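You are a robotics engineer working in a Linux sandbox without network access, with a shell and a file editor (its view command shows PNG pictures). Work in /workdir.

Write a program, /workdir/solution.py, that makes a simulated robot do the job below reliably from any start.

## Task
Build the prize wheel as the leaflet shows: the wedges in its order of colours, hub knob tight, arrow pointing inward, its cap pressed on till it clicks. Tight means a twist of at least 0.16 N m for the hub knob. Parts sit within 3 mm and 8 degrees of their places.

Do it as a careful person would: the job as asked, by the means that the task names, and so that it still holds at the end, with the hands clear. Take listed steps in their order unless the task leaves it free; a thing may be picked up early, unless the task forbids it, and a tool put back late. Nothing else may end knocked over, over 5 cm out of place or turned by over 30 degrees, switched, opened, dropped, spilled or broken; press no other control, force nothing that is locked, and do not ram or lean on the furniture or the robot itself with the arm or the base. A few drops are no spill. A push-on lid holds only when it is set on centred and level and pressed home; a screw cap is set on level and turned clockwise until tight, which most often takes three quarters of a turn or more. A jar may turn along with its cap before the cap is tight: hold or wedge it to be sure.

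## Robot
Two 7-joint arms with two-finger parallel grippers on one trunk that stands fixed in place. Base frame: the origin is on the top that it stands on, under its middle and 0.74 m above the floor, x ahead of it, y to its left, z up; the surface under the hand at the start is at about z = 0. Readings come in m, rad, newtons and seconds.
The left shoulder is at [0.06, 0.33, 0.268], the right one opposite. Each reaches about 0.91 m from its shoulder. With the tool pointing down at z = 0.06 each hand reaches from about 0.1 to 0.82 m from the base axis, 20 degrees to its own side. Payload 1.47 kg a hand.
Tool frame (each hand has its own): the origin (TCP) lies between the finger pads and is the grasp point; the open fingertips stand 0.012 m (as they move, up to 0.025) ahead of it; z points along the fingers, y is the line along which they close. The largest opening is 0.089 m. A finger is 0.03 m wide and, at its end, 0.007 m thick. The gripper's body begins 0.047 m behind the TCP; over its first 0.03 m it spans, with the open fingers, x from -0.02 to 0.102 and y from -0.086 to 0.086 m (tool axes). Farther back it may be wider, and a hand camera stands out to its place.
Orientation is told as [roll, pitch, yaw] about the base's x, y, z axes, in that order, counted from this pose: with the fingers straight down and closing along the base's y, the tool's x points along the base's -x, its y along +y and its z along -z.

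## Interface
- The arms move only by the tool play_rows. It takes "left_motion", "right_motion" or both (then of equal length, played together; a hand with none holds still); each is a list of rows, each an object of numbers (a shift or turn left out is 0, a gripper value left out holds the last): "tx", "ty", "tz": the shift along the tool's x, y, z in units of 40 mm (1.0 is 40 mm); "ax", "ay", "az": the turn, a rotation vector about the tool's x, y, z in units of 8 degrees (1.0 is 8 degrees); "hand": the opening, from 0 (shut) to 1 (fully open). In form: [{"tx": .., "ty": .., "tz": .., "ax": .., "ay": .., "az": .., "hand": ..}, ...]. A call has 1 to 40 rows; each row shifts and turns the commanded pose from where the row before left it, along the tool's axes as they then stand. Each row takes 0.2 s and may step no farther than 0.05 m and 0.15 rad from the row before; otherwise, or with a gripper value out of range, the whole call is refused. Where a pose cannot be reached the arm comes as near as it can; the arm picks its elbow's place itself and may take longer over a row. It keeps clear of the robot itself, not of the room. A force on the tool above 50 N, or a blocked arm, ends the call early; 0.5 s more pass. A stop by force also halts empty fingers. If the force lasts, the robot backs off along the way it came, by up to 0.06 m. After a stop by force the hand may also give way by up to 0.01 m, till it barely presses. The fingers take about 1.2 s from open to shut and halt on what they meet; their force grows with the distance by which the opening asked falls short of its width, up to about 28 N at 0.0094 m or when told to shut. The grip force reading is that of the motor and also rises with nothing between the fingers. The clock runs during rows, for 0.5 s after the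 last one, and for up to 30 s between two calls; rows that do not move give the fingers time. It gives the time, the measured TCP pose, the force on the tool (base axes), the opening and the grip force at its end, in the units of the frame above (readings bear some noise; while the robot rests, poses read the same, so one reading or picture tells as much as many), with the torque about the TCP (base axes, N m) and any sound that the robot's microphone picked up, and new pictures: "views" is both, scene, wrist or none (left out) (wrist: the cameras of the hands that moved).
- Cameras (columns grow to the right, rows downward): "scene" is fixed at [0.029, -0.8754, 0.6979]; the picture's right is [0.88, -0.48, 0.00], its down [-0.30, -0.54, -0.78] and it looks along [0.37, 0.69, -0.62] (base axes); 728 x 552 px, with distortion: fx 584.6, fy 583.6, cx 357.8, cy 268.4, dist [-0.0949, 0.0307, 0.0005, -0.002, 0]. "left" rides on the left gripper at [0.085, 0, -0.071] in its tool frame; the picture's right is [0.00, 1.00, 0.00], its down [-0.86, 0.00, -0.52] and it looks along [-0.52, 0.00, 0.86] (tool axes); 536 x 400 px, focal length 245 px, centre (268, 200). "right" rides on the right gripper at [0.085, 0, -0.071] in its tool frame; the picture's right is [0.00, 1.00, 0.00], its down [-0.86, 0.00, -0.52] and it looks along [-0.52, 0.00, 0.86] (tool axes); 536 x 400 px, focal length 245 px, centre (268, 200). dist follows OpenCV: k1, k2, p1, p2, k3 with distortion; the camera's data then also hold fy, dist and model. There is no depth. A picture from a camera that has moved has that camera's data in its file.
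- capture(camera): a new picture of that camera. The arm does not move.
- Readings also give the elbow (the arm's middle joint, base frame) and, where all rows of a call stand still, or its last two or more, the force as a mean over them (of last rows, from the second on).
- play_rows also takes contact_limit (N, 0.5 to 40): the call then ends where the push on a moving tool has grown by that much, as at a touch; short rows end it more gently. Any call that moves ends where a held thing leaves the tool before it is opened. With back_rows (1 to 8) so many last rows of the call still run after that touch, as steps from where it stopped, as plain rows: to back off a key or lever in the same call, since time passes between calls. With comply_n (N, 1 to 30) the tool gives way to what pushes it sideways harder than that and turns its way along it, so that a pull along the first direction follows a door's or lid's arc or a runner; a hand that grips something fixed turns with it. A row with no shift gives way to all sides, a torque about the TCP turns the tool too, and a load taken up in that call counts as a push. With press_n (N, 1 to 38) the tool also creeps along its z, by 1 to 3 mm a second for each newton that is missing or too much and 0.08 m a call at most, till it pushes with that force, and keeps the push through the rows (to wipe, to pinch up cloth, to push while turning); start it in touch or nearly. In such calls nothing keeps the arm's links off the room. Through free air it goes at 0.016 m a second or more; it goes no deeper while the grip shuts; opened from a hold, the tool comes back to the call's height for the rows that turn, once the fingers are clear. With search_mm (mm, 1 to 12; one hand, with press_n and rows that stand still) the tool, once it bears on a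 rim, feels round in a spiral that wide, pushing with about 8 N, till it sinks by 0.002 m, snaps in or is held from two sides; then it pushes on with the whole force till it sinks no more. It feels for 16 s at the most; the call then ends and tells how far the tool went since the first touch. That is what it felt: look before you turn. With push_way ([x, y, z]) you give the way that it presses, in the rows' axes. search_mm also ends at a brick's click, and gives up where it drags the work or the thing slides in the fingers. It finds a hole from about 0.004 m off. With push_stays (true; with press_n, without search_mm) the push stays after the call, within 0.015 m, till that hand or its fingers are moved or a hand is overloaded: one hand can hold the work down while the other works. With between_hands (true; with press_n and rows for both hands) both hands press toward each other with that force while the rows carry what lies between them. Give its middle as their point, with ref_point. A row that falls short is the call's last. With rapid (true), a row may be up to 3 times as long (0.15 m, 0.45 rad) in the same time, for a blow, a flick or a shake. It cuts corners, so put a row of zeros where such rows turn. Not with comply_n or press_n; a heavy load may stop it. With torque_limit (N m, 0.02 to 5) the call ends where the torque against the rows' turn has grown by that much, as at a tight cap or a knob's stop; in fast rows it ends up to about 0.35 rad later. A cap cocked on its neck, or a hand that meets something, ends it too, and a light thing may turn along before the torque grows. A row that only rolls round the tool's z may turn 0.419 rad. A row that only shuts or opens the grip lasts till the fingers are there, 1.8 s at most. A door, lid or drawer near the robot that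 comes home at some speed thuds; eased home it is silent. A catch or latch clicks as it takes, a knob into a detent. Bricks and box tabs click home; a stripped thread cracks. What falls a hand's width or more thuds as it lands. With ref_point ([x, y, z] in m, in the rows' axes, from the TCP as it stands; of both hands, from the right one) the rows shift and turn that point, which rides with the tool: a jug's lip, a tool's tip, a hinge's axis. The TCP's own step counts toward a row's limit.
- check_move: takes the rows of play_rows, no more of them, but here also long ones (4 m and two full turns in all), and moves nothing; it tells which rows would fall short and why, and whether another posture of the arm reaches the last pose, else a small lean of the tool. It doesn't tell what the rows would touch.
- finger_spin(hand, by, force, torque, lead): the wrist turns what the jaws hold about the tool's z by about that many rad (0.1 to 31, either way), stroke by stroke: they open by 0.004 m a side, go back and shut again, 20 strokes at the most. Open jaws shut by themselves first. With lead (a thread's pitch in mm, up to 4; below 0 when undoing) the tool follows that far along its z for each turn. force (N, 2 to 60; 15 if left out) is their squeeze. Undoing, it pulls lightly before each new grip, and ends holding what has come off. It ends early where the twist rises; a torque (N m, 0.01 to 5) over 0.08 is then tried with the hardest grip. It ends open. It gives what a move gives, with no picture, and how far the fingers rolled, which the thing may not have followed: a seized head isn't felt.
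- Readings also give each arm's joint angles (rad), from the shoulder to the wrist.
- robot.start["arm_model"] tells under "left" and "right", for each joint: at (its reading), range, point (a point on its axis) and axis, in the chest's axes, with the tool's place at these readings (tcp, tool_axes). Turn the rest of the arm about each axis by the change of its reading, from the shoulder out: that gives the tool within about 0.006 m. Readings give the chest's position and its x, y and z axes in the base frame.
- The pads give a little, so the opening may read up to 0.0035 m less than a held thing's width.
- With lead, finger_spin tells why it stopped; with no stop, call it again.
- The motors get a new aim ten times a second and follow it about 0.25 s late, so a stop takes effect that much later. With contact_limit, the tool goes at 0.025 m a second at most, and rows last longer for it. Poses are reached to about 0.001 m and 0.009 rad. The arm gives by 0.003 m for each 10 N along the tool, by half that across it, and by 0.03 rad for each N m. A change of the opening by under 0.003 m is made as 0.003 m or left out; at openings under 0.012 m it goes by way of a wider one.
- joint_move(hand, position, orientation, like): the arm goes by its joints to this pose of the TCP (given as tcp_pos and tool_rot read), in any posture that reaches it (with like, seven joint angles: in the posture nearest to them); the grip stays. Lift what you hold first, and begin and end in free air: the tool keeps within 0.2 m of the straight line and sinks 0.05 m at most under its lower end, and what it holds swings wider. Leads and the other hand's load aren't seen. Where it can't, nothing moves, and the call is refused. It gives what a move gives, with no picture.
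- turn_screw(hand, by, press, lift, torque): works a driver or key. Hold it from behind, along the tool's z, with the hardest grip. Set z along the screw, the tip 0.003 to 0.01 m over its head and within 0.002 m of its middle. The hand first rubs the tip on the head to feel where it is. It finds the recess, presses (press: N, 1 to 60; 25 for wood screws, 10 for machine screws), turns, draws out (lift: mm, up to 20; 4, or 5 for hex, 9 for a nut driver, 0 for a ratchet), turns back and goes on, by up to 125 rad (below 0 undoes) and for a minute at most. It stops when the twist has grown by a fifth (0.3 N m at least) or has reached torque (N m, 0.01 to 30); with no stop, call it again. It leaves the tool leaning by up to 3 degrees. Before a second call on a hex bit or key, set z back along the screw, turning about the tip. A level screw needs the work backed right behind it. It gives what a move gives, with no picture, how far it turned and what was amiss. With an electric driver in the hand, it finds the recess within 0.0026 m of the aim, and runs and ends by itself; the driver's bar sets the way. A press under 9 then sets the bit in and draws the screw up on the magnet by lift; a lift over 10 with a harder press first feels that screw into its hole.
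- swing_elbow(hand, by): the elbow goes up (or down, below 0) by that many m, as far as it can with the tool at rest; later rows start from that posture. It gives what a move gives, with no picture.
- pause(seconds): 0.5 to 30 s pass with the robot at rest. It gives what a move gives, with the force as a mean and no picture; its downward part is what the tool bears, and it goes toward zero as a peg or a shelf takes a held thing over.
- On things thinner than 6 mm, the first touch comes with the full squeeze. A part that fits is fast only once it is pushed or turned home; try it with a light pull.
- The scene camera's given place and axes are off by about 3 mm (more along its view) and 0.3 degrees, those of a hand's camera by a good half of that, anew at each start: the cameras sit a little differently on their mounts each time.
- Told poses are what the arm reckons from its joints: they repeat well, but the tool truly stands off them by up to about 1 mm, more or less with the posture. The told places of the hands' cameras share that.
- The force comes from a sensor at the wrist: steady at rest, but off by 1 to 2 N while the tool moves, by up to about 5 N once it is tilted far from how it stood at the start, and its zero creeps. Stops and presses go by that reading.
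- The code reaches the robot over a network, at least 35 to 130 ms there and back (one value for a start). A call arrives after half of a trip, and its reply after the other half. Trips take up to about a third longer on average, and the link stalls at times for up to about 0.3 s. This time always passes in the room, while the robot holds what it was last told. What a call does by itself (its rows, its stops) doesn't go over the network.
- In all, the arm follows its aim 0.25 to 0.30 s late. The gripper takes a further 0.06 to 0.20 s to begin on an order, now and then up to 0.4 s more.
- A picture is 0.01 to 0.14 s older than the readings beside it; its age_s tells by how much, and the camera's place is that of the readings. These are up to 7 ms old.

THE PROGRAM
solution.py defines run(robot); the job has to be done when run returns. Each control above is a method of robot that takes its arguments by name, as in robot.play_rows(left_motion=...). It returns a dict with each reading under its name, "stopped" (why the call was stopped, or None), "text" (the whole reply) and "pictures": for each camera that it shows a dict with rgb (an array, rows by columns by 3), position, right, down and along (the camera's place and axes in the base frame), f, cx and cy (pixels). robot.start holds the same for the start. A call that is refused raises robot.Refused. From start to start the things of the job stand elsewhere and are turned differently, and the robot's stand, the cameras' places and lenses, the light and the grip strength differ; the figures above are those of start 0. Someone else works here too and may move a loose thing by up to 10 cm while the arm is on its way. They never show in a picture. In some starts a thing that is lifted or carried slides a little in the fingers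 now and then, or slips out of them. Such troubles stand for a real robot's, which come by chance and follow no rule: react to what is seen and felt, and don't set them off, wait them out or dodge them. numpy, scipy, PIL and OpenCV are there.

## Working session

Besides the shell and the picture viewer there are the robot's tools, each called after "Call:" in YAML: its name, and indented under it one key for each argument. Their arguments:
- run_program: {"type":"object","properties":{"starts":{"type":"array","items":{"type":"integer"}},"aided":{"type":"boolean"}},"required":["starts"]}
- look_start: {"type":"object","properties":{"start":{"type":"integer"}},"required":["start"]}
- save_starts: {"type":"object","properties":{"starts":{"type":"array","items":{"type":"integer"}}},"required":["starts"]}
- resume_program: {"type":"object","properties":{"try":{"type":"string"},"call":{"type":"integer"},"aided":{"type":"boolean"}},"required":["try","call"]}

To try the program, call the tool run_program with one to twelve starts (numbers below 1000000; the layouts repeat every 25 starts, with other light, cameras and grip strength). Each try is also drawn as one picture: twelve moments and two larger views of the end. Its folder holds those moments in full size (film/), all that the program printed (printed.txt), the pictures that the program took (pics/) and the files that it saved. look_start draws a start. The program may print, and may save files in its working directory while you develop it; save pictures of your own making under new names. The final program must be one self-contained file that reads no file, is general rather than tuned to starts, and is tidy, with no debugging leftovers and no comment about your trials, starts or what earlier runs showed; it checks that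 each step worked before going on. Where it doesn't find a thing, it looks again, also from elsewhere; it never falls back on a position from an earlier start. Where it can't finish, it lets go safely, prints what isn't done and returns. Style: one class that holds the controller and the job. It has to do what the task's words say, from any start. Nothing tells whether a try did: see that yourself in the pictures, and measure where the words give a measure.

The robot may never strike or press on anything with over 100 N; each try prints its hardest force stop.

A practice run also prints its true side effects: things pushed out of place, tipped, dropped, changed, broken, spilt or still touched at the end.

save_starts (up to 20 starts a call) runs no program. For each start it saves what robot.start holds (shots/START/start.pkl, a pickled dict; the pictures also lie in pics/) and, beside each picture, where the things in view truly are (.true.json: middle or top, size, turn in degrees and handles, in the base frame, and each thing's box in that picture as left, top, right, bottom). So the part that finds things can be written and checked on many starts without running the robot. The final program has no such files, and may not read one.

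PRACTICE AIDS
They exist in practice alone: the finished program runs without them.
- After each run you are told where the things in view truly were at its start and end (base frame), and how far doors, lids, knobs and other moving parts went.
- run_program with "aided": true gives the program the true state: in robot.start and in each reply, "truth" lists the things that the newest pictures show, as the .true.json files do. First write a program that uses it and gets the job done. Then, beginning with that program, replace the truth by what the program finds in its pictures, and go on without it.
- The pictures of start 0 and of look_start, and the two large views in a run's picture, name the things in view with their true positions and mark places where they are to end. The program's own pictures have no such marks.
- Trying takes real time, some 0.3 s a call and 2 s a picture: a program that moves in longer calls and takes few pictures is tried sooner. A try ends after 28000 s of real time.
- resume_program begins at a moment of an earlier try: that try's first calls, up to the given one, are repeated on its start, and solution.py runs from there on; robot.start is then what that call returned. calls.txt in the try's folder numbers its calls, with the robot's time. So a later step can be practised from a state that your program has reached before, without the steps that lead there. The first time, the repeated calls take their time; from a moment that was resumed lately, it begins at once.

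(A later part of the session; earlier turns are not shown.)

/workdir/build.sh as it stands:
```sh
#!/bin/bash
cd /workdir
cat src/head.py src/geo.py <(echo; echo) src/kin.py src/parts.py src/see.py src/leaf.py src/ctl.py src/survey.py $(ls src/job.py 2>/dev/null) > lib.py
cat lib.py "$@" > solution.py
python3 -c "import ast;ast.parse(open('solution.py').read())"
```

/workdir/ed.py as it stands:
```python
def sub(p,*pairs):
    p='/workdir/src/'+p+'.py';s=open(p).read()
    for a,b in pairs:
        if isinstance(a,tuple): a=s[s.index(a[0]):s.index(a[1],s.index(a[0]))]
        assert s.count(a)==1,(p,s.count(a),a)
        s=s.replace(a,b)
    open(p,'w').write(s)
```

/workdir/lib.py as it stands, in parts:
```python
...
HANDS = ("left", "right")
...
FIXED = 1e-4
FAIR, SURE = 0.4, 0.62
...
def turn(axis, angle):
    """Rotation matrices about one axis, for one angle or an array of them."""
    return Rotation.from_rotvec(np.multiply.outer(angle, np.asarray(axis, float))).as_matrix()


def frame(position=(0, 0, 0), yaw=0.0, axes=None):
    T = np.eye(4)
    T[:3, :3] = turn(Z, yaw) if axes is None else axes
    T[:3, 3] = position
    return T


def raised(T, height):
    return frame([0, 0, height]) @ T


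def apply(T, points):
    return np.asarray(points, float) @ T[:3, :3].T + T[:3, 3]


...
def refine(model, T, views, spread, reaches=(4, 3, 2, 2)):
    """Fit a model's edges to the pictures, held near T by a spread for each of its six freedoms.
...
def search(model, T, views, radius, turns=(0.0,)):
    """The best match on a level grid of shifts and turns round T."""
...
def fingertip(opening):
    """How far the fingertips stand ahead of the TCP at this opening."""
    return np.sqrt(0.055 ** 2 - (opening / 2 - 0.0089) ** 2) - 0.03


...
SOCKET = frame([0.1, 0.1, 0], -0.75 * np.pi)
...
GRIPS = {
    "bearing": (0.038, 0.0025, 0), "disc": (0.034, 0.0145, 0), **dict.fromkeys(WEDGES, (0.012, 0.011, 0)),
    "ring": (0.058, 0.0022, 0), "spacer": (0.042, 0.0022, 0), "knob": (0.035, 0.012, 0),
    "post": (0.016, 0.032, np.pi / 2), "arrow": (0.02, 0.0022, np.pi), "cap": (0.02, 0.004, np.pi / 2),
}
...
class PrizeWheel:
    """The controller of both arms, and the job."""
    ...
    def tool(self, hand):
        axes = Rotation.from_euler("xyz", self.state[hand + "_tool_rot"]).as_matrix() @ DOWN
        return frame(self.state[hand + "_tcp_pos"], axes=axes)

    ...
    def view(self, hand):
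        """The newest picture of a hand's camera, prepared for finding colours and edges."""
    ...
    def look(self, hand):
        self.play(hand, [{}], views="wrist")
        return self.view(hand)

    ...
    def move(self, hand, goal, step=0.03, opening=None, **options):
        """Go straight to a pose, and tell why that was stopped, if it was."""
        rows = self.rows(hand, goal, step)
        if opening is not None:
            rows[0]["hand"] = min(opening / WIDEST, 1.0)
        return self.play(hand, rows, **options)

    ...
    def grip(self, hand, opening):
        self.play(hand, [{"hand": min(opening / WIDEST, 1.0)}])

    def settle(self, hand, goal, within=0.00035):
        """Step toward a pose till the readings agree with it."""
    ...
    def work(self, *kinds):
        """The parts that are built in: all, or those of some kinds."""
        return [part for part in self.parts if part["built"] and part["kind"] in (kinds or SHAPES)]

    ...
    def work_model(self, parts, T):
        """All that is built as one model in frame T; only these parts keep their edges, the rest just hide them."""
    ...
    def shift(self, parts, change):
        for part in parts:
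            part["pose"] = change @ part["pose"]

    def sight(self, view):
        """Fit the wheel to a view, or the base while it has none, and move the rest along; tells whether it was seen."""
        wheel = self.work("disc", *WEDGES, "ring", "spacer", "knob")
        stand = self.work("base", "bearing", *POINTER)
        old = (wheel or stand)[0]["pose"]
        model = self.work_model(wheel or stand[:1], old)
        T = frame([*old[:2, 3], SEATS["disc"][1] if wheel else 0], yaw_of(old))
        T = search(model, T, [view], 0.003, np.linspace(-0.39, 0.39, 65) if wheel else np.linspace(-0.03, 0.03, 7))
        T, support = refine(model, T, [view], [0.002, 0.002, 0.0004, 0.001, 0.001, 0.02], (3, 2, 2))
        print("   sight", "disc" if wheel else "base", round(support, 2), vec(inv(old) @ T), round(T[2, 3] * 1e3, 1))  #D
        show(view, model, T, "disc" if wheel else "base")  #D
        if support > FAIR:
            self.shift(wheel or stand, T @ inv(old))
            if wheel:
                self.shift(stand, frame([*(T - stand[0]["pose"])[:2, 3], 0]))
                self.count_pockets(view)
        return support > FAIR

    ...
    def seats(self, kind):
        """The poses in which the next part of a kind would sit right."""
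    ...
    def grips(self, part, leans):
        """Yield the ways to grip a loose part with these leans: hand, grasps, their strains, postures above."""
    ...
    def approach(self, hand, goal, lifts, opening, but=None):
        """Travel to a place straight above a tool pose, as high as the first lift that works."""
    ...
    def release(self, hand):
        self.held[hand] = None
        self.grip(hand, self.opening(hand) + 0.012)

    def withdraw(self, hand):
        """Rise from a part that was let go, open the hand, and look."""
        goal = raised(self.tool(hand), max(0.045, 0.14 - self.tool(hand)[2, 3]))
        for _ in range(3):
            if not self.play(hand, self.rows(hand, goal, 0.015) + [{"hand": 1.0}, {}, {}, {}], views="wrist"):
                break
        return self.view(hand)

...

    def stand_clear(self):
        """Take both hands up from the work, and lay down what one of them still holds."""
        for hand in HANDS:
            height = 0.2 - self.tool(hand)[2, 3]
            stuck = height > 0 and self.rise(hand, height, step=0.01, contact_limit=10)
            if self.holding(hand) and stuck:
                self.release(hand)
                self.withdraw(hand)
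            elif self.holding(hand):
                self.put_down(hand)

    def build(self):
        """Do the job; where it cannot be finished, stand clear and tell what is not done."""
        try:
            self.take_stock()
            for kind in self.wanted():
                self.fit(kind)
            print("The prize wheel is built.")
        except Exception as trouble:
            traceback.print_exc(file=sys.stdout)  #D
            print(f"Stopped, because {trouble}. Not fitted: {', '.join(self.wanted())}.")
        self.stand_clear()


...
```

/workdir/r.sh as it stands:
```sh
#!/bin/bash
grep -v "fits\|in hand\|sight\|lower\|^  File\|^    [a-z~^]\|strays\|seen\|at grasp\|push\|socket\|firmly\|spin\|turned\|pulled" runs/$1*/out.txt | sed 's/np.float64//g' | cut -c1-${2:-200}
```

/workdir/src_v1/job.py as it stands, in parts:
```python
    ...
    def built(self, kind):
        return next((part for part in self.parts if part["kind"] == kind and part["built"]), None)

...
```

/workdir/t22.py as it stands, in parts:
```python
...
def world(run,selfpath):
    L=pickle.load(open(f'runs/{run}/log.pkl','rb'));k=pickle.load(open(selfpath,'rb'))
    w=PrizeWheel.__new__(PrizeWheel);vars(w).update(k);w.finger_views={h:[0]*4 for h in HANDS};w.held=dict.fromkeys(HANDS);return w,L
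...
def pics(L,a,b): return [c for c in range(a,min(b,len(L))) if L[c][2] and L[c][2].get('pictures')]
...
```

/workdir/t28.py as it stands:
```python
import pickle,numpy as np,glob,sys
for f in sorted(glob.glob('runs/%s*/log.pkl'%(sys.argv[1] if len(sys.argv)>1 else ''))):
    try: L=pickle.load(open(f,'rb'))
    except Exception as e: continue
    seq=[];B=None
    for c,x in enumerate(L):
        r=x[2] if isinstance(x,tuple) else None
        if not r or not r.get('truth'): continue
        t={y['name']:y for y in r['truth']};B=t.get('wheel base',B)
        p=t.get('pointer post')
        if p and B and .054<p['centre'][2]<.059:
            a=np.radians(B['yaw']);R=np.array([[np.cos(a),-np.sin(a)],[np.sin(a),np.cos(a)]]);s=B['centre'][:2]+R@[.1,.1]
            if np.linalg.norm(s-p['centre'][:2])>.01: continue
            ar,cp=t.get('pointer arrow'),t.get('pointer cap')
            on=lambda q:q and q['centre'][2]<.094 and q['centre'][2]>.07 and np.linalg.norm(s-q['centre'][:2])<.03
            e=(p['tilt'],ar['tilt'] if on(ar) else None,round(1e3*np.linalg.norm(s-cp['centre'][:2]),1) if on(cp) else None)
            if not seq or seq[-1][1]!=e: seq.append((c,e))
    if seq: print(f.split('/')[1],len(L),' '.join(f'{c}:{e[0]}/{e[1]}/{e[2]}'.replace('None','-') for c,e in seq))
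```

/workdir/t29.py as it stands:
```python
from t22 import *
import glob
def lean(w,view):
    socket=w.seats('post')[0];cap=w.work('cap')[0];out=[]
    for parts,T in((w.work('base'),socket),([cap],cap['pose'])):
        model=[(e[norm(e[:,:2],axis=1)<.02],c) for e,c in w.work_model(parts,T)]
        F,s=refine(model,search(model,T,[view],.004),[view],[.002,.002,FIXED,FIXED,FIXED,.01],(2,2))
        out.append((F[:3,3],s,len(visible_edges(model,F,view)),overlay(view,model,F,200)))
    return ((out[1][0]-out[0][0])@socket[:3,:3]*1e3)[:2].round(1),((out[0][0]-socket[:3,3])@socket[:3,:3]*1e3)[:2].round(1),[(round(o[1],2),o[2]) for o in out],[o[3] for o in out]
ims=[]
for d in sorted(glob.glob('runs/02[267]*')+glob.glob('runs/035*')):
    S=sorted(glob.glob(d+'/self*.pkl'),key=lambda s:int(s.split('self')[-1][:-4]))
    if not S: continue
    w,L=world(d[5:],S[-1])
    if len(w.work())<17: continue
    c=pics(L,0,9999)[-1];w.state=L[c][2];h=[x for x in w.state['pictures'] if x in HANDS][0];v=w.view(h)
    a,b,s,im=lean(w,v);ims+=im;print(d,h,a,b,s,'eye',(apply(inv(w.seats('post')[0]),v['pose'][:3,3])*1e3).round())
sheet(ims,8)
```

View /workdir/tmp/a.png

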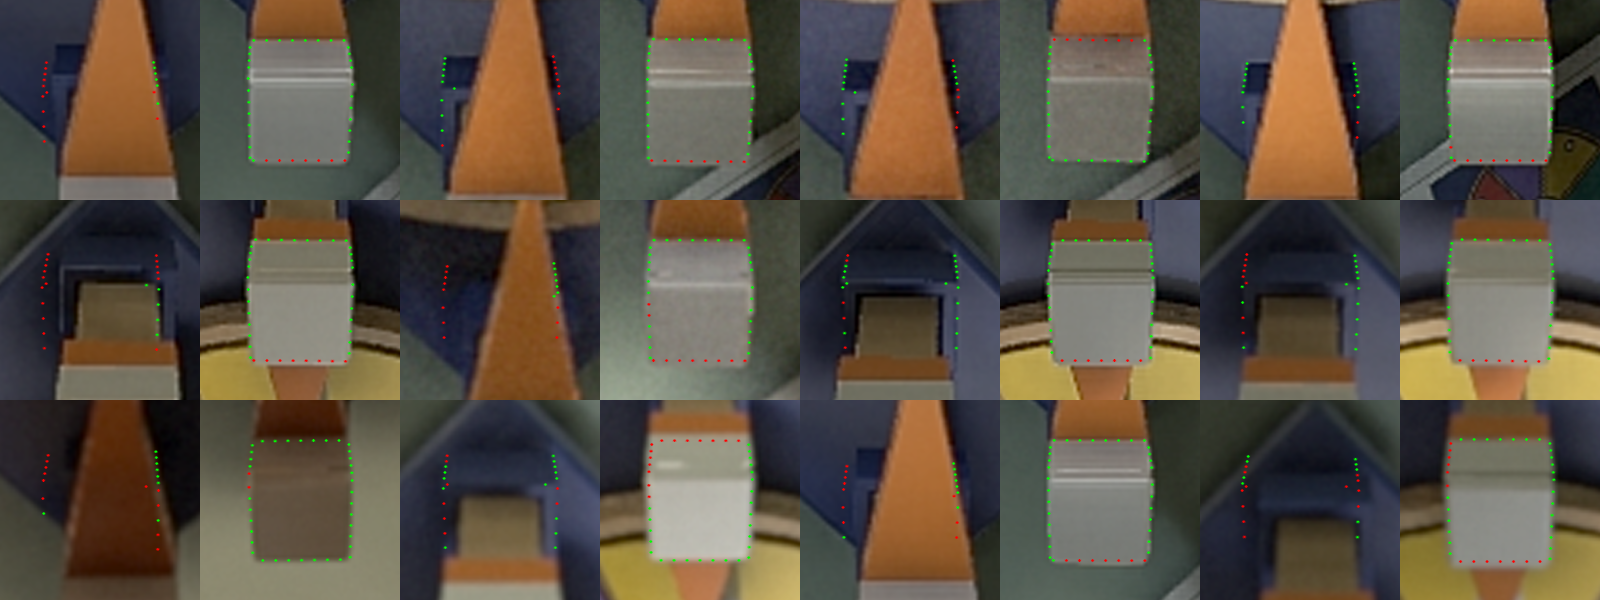

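```bash
cd /workdir; python3 - <<'E'
s=open('t29.py').read()
s=s.replace("model=[(e[norm(e[:,:2],axis=1)<.02],c) for e,c in w.work_model(parts,T)]","model=w.work_model(parts,T)")
s=s.replace("search(model,T,[view],.004)","search(model,T,[view],.004 if parts[0] is cap else .002)")
open('t29.py','w').write(s)
E
python3 t29.py | sed 's/np.float64//g'; python3 t28.py 027
```

```text
runs/022_start52 right [-0.8 -0.5] [-0.1  0.1] [((0.86), 84), ((0.82), 78)] eye [ 84.   3. 208.]
runs/022_start54 right [-0.2 -0.4] [-1.  -0.1] [((0.79), 82), ((0.81), 78)] eye [ 84.   4. 198.]
runs/022_start59 right [-1.7 -0.4] [0.4 0.1] [((0.88), 80), ((0.82), 78)] eye [ 86.   3. 201.]
runs/022_start61 right [-0.9 -0.2] [-0.4 -0.2] [((0.9), 84), ((0.78), 78)] eye [ 84.  -0. 205.]
runs/022_start62 right [-3.4 -0.2] [2.9 0.3] [((0.59), 138), ((0.81), 78)] eye [-82.   0. 204.]
runs/022_start63 right [-0.3 -0.2] [-2.5 -0.5] [((0.81), 81), ((0.76), 78)] eye [ 90.   3. 204.]
runs/022_start65 right [-3.4 -0.9] [ 3.4 -0.2] [((0.55), 141), ((0.81), 78)] eye [-81.   2. 204.]
runs/022_start66 right [2.3 0.7] [-2.6 -1. ] [((0.62), 147), ((0.81), 78)] eye [-83.  -0. 205.]
runs/022_start68 right [-1.4  0.2] [ 0.2 -0.5] [((0.62), 79), ((0.95), 78)] eye [ 89.  -2. 204.]
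runs/022_start70 left [0.1 0.3] [ 1.1 -0.6] [((0.71), 147), ((0.64), 78)] eye [-86.  -1. 208.]
runs/027_start52 right [-0.9 -0.5] [-0.   0.3] [((0.88), 84), ((0.82), 78)] eye [ 84.   3. 208.]
runs/035_start52 left [0.9 0.9] [ 2.  -1.1] [((0.65), 142), ((0.65), 78)] eye [-81.  -1. 197.]
```

View /workdir/tmp/a.png

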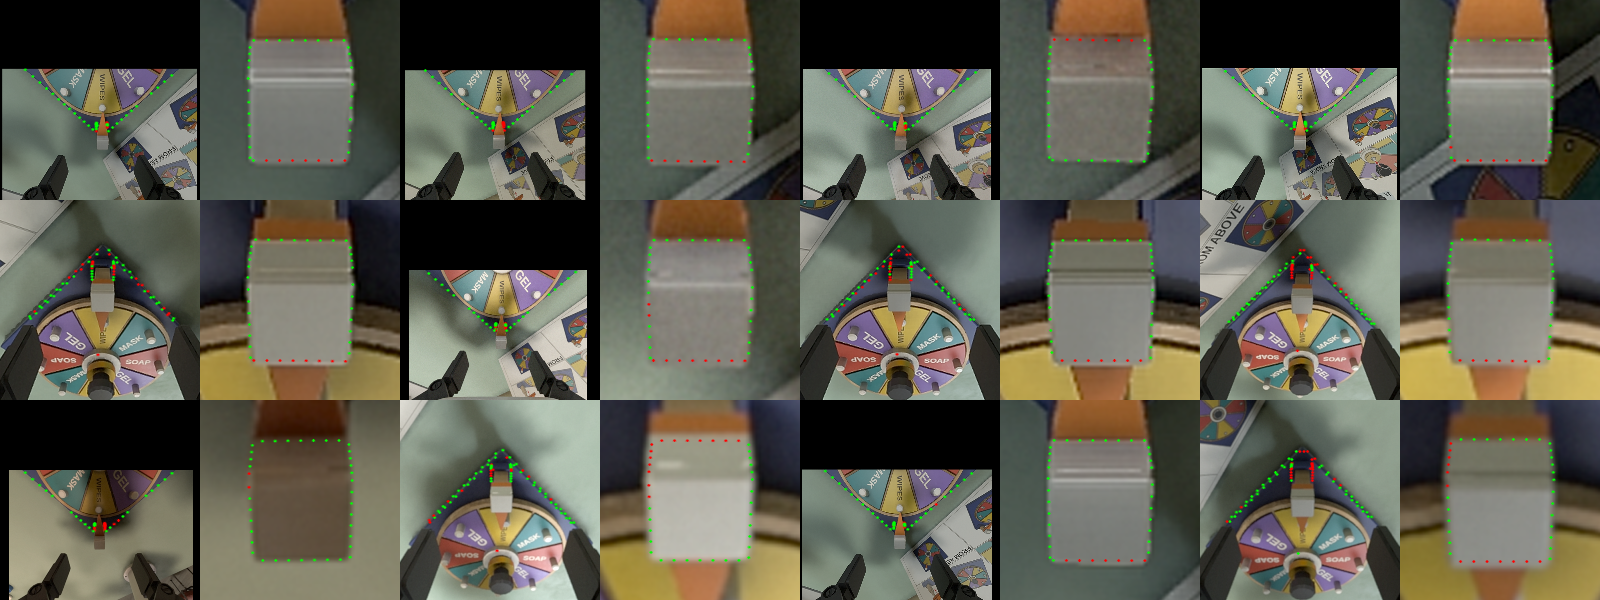

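```bash
cd /workdir; cat > t30.py <<'E'
from t22 import *
import glob,io,contextlib
for d in sorted(glob.glob('runs/02[0267]*')+glob.glob('runs/035*')):
    S=sorted(glob.glob(d+'/self*.pkl'),key=lambda s:int(s.split('self')[-1][:-4]))
    if not S: continue
    try: w,L=world(d[5:],S[-1])
    except Exception: continue
    if len(w.work())<17: continue
    c=pics(L,0,9999)[-1];w.state=L[c][2];h=[x for x in w.state['pictures'] if x in HANDS][0];view=w.view(h)
    with contextlib.redirect_stdout(io.StringIO()) as o: w.sight(view)
    cap=w.work('cap')[0];T=cap['pose'];socket=w.seats('post')[0];model=w.work_model([cap],T);out=[]
    for dz in (FIXED,.0005):
        F,s=refine(model,search(model,T,[view],.004),[view],[.002,.002,dz,FIXED,FIXED,.01],(2,2));out+=[(apply(inv(socket),F[:3,3])*1e3).round(1),round(float(s),2)]
    print(d[5:],*out,'eye',(apply(inv(socket),view['pose'][:3,3])*1e3).round()[:2],o.getvalue().split()[2],o.getvalue().split()[-1])
E
python3 t30.py
```

```text
020_start26 [-0.8 -2.1 61.5] 0.71 [-0.8 -2.1 61.5] 0.71 eye [  0. 105.] 0.75 32.3
020_start33 [-0.2 -0.3 61.5] 0.83 [-0.2 -0.3 61.7] 0.83 eye [85.  2.] 0.78 32.4
020_start35 [ 0.3 -0.4 61.5] 0.83 [ 0.4 -0.4 61.7] 0.85 eye [86.  2.] 0.86 32.2
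020_start55 [ 0.6 -2.6 61.5] 0.65 [ 0.5 -2.6 61.6] 0.67 eye [-83.  -1.] 0.84 32.6
020_start57 [-0.3 -3.8 61.5] 0.86 [-0.3 -3.8 61.6] 0.86 eye [-83.  -4.] 0.92 32.2
022_start52 [-0.6 -0.7 61.5] 0.83 [-0.6 -0.7 61.6] 0.83 eye [84.  3.] 0.91 32.1
022_start54 [ 0.5  0.2 61.5] 0.81 [ 0.6  0.2 61.7] 0.82 eye [85.  5.] 0.88 32.1
022_start59 [-1.  -0.8 61.5] 0.82 [-0.8 -0.8 61.7] 0.82 eye [86.  3.] 0.9 31.6
022_start61 [-0.  -0.3 61.5] 0.78 [ 0.  -0.3 61.7] 0.78 eye [85. -0.] 0.76 32.0
022_start62 [ 1.2  0.5 61.5] 0.81 [ 1.1  0.5 61.7] 0.81 eye [-81.   0.] 0.89 32.5
022_start63 [-0.7 -0.3 61.5] 0.74 [-0.7 -0.2 61.6] 0.76 eye [92.  3.] 0.78 31.8
022_start65 [ 1.2  0.3 61.5] 0.81 [ 1.1  0.3 61.7] 0.81 eye [-80.   3.] 0.9 32.5
022_start66 [ 0.4 -0.2 61.5] 0.83 [ 0.3 -0.2 61.7] 0.83 eye [-82.  -0.] 0.83 32.0
022_start68 [-1.   0.6 61.5] 0.94 [-1.   0.6 61.5] 0.95 eye [89. -1.] 0.78 31.5
022_start70 [ 0.6  0.2 61.5] 0.77 [ 0.5  0.2 61.6] 0.76 eye [-85.  -1.] 0.69 32.0
027_start52 [-0.5 -0.7 61.5] 0.82 [-0.5 -0.7 61.6] 0.82 eye [85.  3.] 0.92 31.9
035_start52 [ 2.8 -0.3 61.5] 0.65 [ 2.7 -0.4 61.6] 0.68 eye [-81.  -1.] 0.73 31.7
```

```bash
cd /workdir; grep -H -B6 "shows post" runs/02[267]*/out.txt | grep socket | cut -c1-110; python3 - <<'E'
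from ed import sub
sub('job',
('''        if support > FAIR:
            self.shift(self.work(), frame([*(T - old)[:2, 3], 0]))
''','''        if support > FAIR:
            if not self.work("post"):
                base = self.work("base")[0]
                base["pose"] = base["pose"] @ frame(yaw=-(inv(old) @ T)[1, 3] / norm(SOCKET[:3, 3]))
            self.shift(self.work(), frame([*(T - self.seats("post")[0])[:2, 3], 0]))
'''),
('''    def stand_clear(self):''','''    def post_lean(self, view):
        """The turn about its socket by which a view shows the capped post to lean; none if that is slight."""
        cap = self.work("cap")[0]
        if not self.sight(view):
            return None
        model, pivot = self.work_model([cap], cap["pose"]), frame([*cap["pose"][:2, 3], 0.03])
        T = search(model, cap["pose"], [view], 0.004)
        T, support = refine(model, T, [view], [0.002, 0.002, FIXED, FIXED, FIXED, 0.01], (2, 2))
        aside = (T - cap["pose"])[:3, 3]
        print("   LEAN", round(support, 2), (aside @ self.seats("post")[0, :3, :3] * 1e3).round(1))  #D
        if support < FAIR or norm(aside) < 0.0017:
            return None
        return pivot @ frame(axes=turn(np.cross(Z, aside), 1 / 0.06)) @ inv(pivot)

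    def straighten(self):
        """The post has play in its socket: where it leans, take it by its cap and set it upright."""
        cap, opening = self.work("cap")[0], GRIPS["cap"][0] + 0.02
        for hand, poses, _, _ in sorted(self.grips(cap, (0, 0.2, -0.2)), key=lambda option: option[2].min()):
            if self.approach(hand, cap["pose"] @ poses[0], (0.045,), opening, cap):
                break
        else:
            return
        view = self.look(hand)
        for _ in range(3):
            lean = self.post_lean(view)
            if lean is None:
                return
            upright = raised(cap["pose"] @ poses[0], 0.002)
            self.move(hand, raised(lean @ upright, 0.02), 0.015, opening)
            if not self.move(hand, lean @ upright, 0.005, contact_limit=5):
                self.settle(hand, lean @ upright)
                self.grip(hand, 0)
                self.move(hand, upright, 0.001, contact_limit=10)
                self.release(hand)
            view = self.withdraw(hand)

    def stand_clear(self):'''),
('''            print("The prize wheel is built.")''','''            self.straighten()
            print("The prize wheel is built.")'''))
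E
cat > dev_x6.py <<'E'
old_str=PrizeWheel.straighten
def tr(w,tag):
    t={y['name']:y for y in w.state.get('truth',[])};print('TRUTH',tag,[(n[8:],t[n]['centre'],t[n]['tilt']) for n in('pointer post','pointer arrow','pointer cap') if n in t],t.get('wheel base',{}).get('centre'))
def straighten(w):
    old_str(w);tr(w,'first')
    cap=w.work('cap')[0]
    for d in ((4,0),(0,4),(-4,0),(3,-3)):
        hand=min(HANDS,key=lambda h:norm(w.tool(h)[:3,3]-cap['pose'][:3,3]));G=w.tool(hand);G[:3,3]=cap['pose'][:3,3]+(.006+fingertip(.02))*Z
        aside=w.seats('post')[0,:3,:3]@[*d,0]/1e3;pivot=frame([*cap['pose'][:2,3],.03]);lean=pivot@frame(axes=turn(np.cross(Z,aside),1/.06))@inv(pivot)
        w.move(hand,raised(G,.02),.015,.04);w.move(hand,G,.005,contact_limit=5);w.grip(hand,0);w.move(hand,lean@G,.001,contact_limit=10,views='wrist');tr(w,f'held {d}');w.release(hand);w.withdraw(hand);tr(w,'left')
        old_str(w);tr(w,'after')
PrizeWheel.straighten=straighten
E
./build.sh dev_job.py dev_x6.py; python3 -c "
from lib import *
base=frame([.4,0,0],-1.6);old=base@SOCKET;T=old@frame([0,.002,0]);print((inv(base@frame(yaw=-(inv(old)@T)[1,3]/norm(SOCKET[:3,3]))@SOCKET)@T)[:3,3])"
```

```text
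runs/022_start52/out.txt-   socket 0.82 [ 0.3  0.8 -0.  -0.   0.   0.8] 114
runs/022_start54/out.txt-   socket 0.91 [ 0.9  0.6  0.  -0.  -0.  -1.5] 114
runs/022_start59/out.txt-   socket 0.81 [ 0.7  0.6 -0.  -0.   0.  -1.2] 114
runs/022_start62/out.txt-   socket 0.89 [ 0.8  0.1 -0.  -0.   0.  -1.1] 114
runs/022_start65/out.txt-   socket 0.88 [ 1.  -0.1  0.1 -0.  -0.   0.8] 114
runs/022_start66/out.txt-   socket 0.78 [ 0.4  0.4  0.  -0.   0.   0.6] 114
runs/022_start68/out.txt-   socket 0.79 [ 0.1  0.4  0.  -0.   0.   0.5] 114
runs/026_start67/out.txt-   socket 0.87 [ 0.8  0.5  0.  -0.   0.   0.4] 114
[-1.41414285e-05 -1.33330667e-07  0.00000000e+00]
```

Call:
resume_program:
  try: "022_start52"
  call: 288
  aided: true

```text
start 52: the program ran to its end; ended at 771 s after 117 calls; force stops 0; side effects: none; picture: runs/036_start52/film.png
truly, at the start (base frame, m): wheel base middle [0.418, -0.027, 0.042], turned -96.0 degrees; thrust bearing middle [0.184, -0.386, 0.006], turned -11.0 degrees; wheel disc middle [0.41, -0.314, 0.015], turned -87.0 degrees; teal wedge middle [0.352, 0.258, 0.013], turned -112.0 degrees; yellow wedge middle [0.215, 0.418, 0.013], turned -164.0 degrees; purple wedge middle [0.562, 0.26, 0.013], turned 96.0 degrees; red wedge middle [0.239, 0.216, 0.013], turned -87.0 degrees; teal wedge middle [0.587, 0.423, 0.013], turned -52.0 degrees; yellow wedge middle [0.192, -0.082, 0.013], turned -175.0 degrees; purple wedge middle [0.161, 0.106, 0.013], turned -174.0 degrees; red wedge middle [0.327, 0.474, 0.013], turned 178.0 degrees; keeper ring middle [0.147, -0.483, 0.006], turned -155.0 degrees; brass spacer middle [0.427, -0.5, 0.005], turned -30.0 degrees; pointer post middle [0.514, 0.139, 0.037], turned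 -93.0 degrees; pointer arrow middle [0.244, -0.56, 0.005], turned 130.0 degrees; hub knob middle [0.2, -0.21, 0.014], turned 82.0 degrees
truly, at the end (base frame, m): wheel base middle [0.418, -0.028, 0.042], turned -96.0 degrees; wheel disc middle [0.418, -0.028, 0.047], turned -51.0 degrees; teal wedge middle [0.424, 0.033, 0.051], turned 84.0 degrees; yellow wedge middle [0.38, 0.02, 0.051], turned 128.0 degrees; purple wedge middle [0.478, -0.034, 0.051], turned -6.0 degrees; red wedge middle [0.371, -0.066, 0.051], turned -141.0 degrees; teal wedge middle [0.411, -0.088, 0.051], turned -96.0 degrees; yellow wedge middle [0.456, -0.075, 0.051], turned -51.0 degrees; purple wedge middle [0.357, -0.02, 0.051], turned 174.0 degrees; red wedge middle [0.465, 0.01, 0.051], turned 39.0 degrees; keeper ring middle [0.419, -0.028, 0.052], turned -116.0 degrees; brass spacer middle [0.418, -0.028, 0.067], turned 76.0 degrees; pointer post middle [0.506, -0.138, 0.057], turned -142.0 degrees; pointer arrow middle [0.493, -0.122, 0.077], turned -52.0 degrees; hub knob middle [0.418, -0.028, 0.087], turned 106.0 degrees; pointer cap middle [0.506, -0.138, 0.091], turned -52.0 degrees
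resumed (np.float64(0.00028284271247460134), '/workdir/runs/022_start52/self288.pkl')
wall 570 cpu 13 built 17
```

```bash
cd /workdir; grep "TRUTH\|LEAN\|STOP\|REFUSED\|built\|Stopped\|socket" runs/036*/out.txt | sed 's/np.float64//g' | cut -c1-190
```

```text
   socket 0.91 [ 0.3  0.4  0.  -0.   0.   0.3] 114
   socket 0.82 [-0.  -1.   0.   0.  -0.  -0.8] 159
   socket 0.71 [-0.1 -1.2  0.  -0.  -0.   0.4] 124
   LEAN 0.81 [-0.3 -0.2  0. ]
TRUTH first [('post', [0.506, -0.138, 0.057], 0), ('arrow', [0.494, -0.122, 0.077], 1), ('cap', [0.506, -0.138, 0.091], 0)] [0.418, -0.028, 0.042]
TRUTH held (4, 0) [('post', [0.505, -0.137, 0.057], 3), ('arrow', [0.492, -0.12, 0.076], 5), ('cap', [0.504, -0.135, 0.091], 4)] [0.418, -0.028, 0.042]
TRUTH left [('post', [0.506, -0.139, 0.057], 0), ('arrow', [0.493, -0.123, 0.077], 1), ('cap', [0.506, -0.139, 0.091], 0)] [0.418, -0.028, 0.042]
   LEAN 0.83 [-0.6 -0.5  0. ]
TRUTH after [('post', [0.506, -0.139, 0.057], 0), ('arrow', [0.493, -0.123, 0.077], 1), ('cap', [0.506, -0.139, 0.091], 0)] [0.418, -0.028, 0.042]
TRUTH held (0, 4) [('post', [0.504, -0.139, 0.057], 5), ('arrow', [0.49, -0.124, 0.077], 5), ('cap', [0.502, -0.141, 0.091], 5)] [0.418, -0.028, 0.042]
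TRUTH left [('post', [0.506, -0.137, 0.057], 0), ('arrow', [0.494, -0.122, 0.077], 1), ('cap', [0.506, -0.137, 0.091], 0)] [0.418, -0.028, 0.042]
   LEAN 0.83 [ 0.6 -0.8  0. ]
TRUTH after [('post', [0.506, -0.137, 0.057], 0), ('arrow', [0.494, -0.122, 0.077], 1), ('cap', [0.506, -0.137, 0.091], 0)] [0.418, -0.028, 0.042]
TRUTH held (-4, 0) [('post', [0.507, -0.139, 0.057], 3), ('arrow', [0.495, -0.124, 0.078], 2), ('cap', [0.508, -0.141, 0.091], 3)] [0.418, -0.028, 0.042]
TRUTH left [('post', [0.507, -0.138, 0.057], 0), ('arrow', [0.494, -0.122, 0.077], 1), ('cap', [0.507, -0.138, 0.091], 0)] [0.418, -0.028, 0.042]
   LEAN 0.81 [-0.1 -0.7  0. ]
TRUTH after [('post', [0.507, -0.138, 0.057], 0), ('arrow', [0.494, -0.122, 0.077], 1), ('cap', [0.507, -0.138, 0.091], 0)] [0.418, -0.028, 0.042]
TRUTH held (3, -3) [('post', [0.506, -0.136, 0.057], 4), ('arrow', [0.494, -0.119, 0.076], 5), ('cap', [0.506, -0.134, 0.091], 4)] [0.418, -0.028, 0.042]
TRUTH left [('post', [0.505, -0.137, 0.057], 3), ('arrow', [0.492, -0.121, 0.076], 4), ('cap', [0.504, -0.136, 0.091], 3)] [0.418, -0.028, 0.042]
   LEAN 0.82 [ 3. -0.  0.]
   LEAN 0.81 [0.5 0.  0. ]
TRUTH after [('post', [0.506, -0.138, 0.057], 0), ('arrow', [0.493, -0.122, 0.077], 1), ('cap', [0.506, -0.138, 0.091], 0)] [0.418, -0.028, 0.042]
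The prize wheel is built.
```

```bash
cd /workdir; cat > final.sh <<'E'
#!/bin/bash
cd /workdir
./build.sh
grep -v '#D$' lib.py > solution.py
python3 -c "import ast;ast.parse(open('solution.py').read())"
E
chmod +x final.sh; ./final.sh; wc solution.py; python3 -m pyflakes solution.py; python3 -m pycodestyle --max-line-length=120 solution.py | head -3; awk 'length>120{print FILENAME":"FNR": "$0}' solution.py; sed -n 1,55p src/kin.py; python3 - <<'E'
import ast,re
s=open('/workdir/solution.py').read();t=ast.parse(s)
names=[n.name for n in ast.walk(t) if isinstance(n,ast.FunctionDef)]+[x.id for n in t.body if isinstance(n,ast.Assign) for tg in n.targets for x in ast.walk(tg) if isinstance(x,ast.Name)]
print([n for n in names if len(re.findall(r'\b'+n+r'\b',s))<2])
E
```

```text
 1868 11772 96768 solution.py
solution.py:98:     edges = [line([*a, low], [*b, low], -Z, -Z, step) for ring in bores for a, b in zip(ring, np.roll(ring, -1, axis=0))]
solution.py:461:         yield width, np.array([frame(point, yaw) @ frame(axes=DOWN @ turn(Y, lean)) @ frame([aside, 0, depth - fingertip(width)])
solution.py:462:                                for yaw, lean, aside, depth in product(yaws, np.arange(32) * np.pi / 16, (0, -0.007, 0.007), (0.005, 0.001))])
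solution.py:714:              for tilt in np.linspace(-0.48, 0.48, 17) for yaw in np.linspace(-0.2, 0.2, 9)] if kind in WEDGES else [before]
solution.py:751:         T, support = refine(model, T, views, [0.005] * 3 + [0.2, 0.2, 0.2 if SHAPES[kind][2] else FIXED], (5, 4, 3, 2, 2))
solution.py:803:         paper, ink, seen = np.moveaxis(sample(cv2.blur(layers.astype(np.float32), (3, 3)), project(view, points)), -1, 0)
solution.py:1010:         effort = 0.8 + np.abs(np.array(stops)[:, None] - stops).max(2) + 0.2 * norm(np.array(stops)[:, None] - stops, axis=2)
solution.py:1046:                           for bearing, radius, height, yaw in product(np.arange(-0.3, 2.0, 0.3), (0.23, 0.3, 0.45, 0.58),
solution.py:1081:                 self.move(hand, self.tool(hand) @ frame(yaw=spin * np.sign(self.joints(hand)[6] * self.arms[hand]["sign"][6]) * -1))
solution.py:1113:                     stations.append((hand, q, cost, in_sight({**self.first_view, "pose": T @ LENS}, cells, 1.55 * (height + 0.07))))
solution.py:1116:             gains = [shown @ need / (6 + cost + np.abs(q - self.joints(hand)).max()) for hand, q, cost, shown in stations]
solution.py:1132:                     for T, dislike, q, cost in zip(poses, lean_cost(poses) / 4, *self.postures(hand, poses, WIDEST, count=48))
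solution.py:1156:         return (local > WORK_AREA[0]).all() and (local < WORK_AREA[1]).all() and norm(feet - point[:2], axis=1).min() > 0.08
solution.py:1339:         """Fit the wheel to a view, or the base while it has none, and move the rest along; tells whether it was seen."""
solution.py:1359:         T, support = refine(model, search(model, old, [view], 0.005), [view], [0.001, 0.001, 0.0004, FIXED, FIXED, 0.01], (2, 2))
solution.py:1369:         T, support = refine(model, search(model, part["pose"], [view], 0.002), [view], [0.001] * 3 + [FIXED, FIXED, 0.01], (2, 2))
solution.py:1449:             costs = np.minimum(costs, lifting + onward.min() + norm(poses[:, :2, 3] - self.seats(kind)[0, :2, 3], axis=1))
solution.py:1547:             usable = (goals[:, 2, 2] < -0.75) & (np.abs(goals[:, 2, 1]) < 0.5) & (gap_to_solids(balls, [TABLE]) > 0.0005)
solution.py:1561:         if not self.move(hand, goal, 0.005, contact_limit=5, views="wrist") and self.take(hand, part, part["pose"], grasp, width):
solution.py:1684:         self.play(hand, [{}] * 2 + [{"az": 2.0}] * int(min(max(room) - 0.2, 3.2) / np.radians(16)), press_n=4, torque_limit=0.15)
solution.py:1717:                 stopped = self.move(hand, raised(home, standing - (0.012 if standing > 0.008 else 0.005)), 0.004, contact_limit=limit)
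solution.py:1752:         if not (sits and any(self.shows(self.parts[-1], seen) for seen in chain([view], self.circle_round(seat[:3, 3])))):
def fingertip(opening):
    """How far the fingertips stand ahead of the TCP at this opening."""
    return np.sqrt(0.055 ** 2 - (opening / 2 - 0.0089) ** 2) - 0.03


def arm_geometry(model, chest):
    """An arm's links as they lie with all its joints at zero."""
    R, shift, points, axes = np.eye(3), np.array(chest, float), [], []
    for axis, point, angle in zip(np.array(model["axis"]), np.array(model["point"]), model["at"]):
        points.append(R @ point + shift)
        axes.append(R @ axis)
        back = turn(axis / norm(axis), -angle)
        shift, R = shift + R @ (point - back @ point), R @ back
    links = np.diff([points[1], points[3], points[4], R @ model["tcp"] + shift], axis=0) * [1, 0, 1]
    return {"shoulder": points[1], "links": links, "sign": np.round(np.sum(axes, 1)),
            "limits": np.array(model["range"])}


def forward(arm, postures):
    """For rows of joint angles: the tool's poses, and balls (centre, radius) that enclose the links."""
    q, (upper, fore, hand) = np.atleast_2d(postures) * arm["sign"], arm["links"]
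    A = turn(Z, q[:, 0]) @ turn(Y, q[:, 1]) @ turn(Z, q[:, 2])
    B = A @ turn(Y, q[:, 3])
    C = B @ turn(Z, q[:, 4]) @ turn(Y, q[:, 5])
    elbow = arm["shoulder"] + A @ upper
    wrist = elbow + B @ fore
    tool = np.tile(np.eye(4), (len(q), 1, 1))
    tool[:, :3, :3], tool[:, :3, 3] = C @ turn(Z, q[:, 6] + np.pi), wrist + C @ hand
    centres = [arm["shoulder"] + A @ (upper * [0, 0, share]) for share in (0.4, 0.7)] + [elbow]
    centres += [elbow + B @ (fore * [1, 0, share]) for share in (0.2, 0.45, 0.7)]
    centres += [wrist, wrist + C @ (hand * X)]
    radii = np.tile([0.075, 0.06, 0.085, 0.055, 0.055, 0.06, 0.06, 0.06], (len(q), 1))
    return tool, np.dstack([np.stack(centres, 1), radii])


def inverse(arm, poses, count=90):
    """Joint angles for these tool poses, for many places of the elbow, and the pose that each is for."""
    upper, fore, hand = arm["links"]
    index = np.repeat(np.arange(len(poses)), count)
    roll = np.tile(np.linspace(0, 2 * np.pi, count, endpoint=False), len(poses))
    x, y, z, tcp = np.moveaxis(poses[index, :3], -1, 0)
    x6 = np.cos(roll)[:, None] * x + np.sin(roll)[:, None] * y
    wrist = tcp - hand[2] * z - hand[0] * x6 - arm["shoulder"]
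    with np.errstate(invalid="ignore"):
        q4 = np.arccos((np.sum(wrist ** 2, 1) - upper @ upper - fore @ fore) / (2 * norm(upper) * norm(fore)))
        q4 += np.arctan2(upper[0], upper[2]) - np.arctan2(fore[0], fore[2])
        across = upper[0] * np.cos(q4) - upper[2] * np.sin(q4) + fore[0]
        along = upper[0] * np.sin(q4) + upper[2] * np.cos(q4) + fore[2]
        a, b = np.sum(wrist * x6, 1), np.sum(wrist * z, 1)
        q6 = np.arctan2(-a, b) - np.arccos(along / np.hypot(a, b))
    z5 = np.cos(q6)[:, None] * z - np.sin(q6)[:, None] * x6
    x5 = np.cross(np.cross(z, x6), z5)
    x4 = (wrist - along[:, None] * z5) / across[:, None]
    y4 = np.cross(z5, x4)
    z3 = np.cos(q4)[:, None] * z5 - np.sin(q4)[:, None] * x4
['run', '__init__']
python3.13: No module named pyflakes
python3.13: No module named pycodestyle
```

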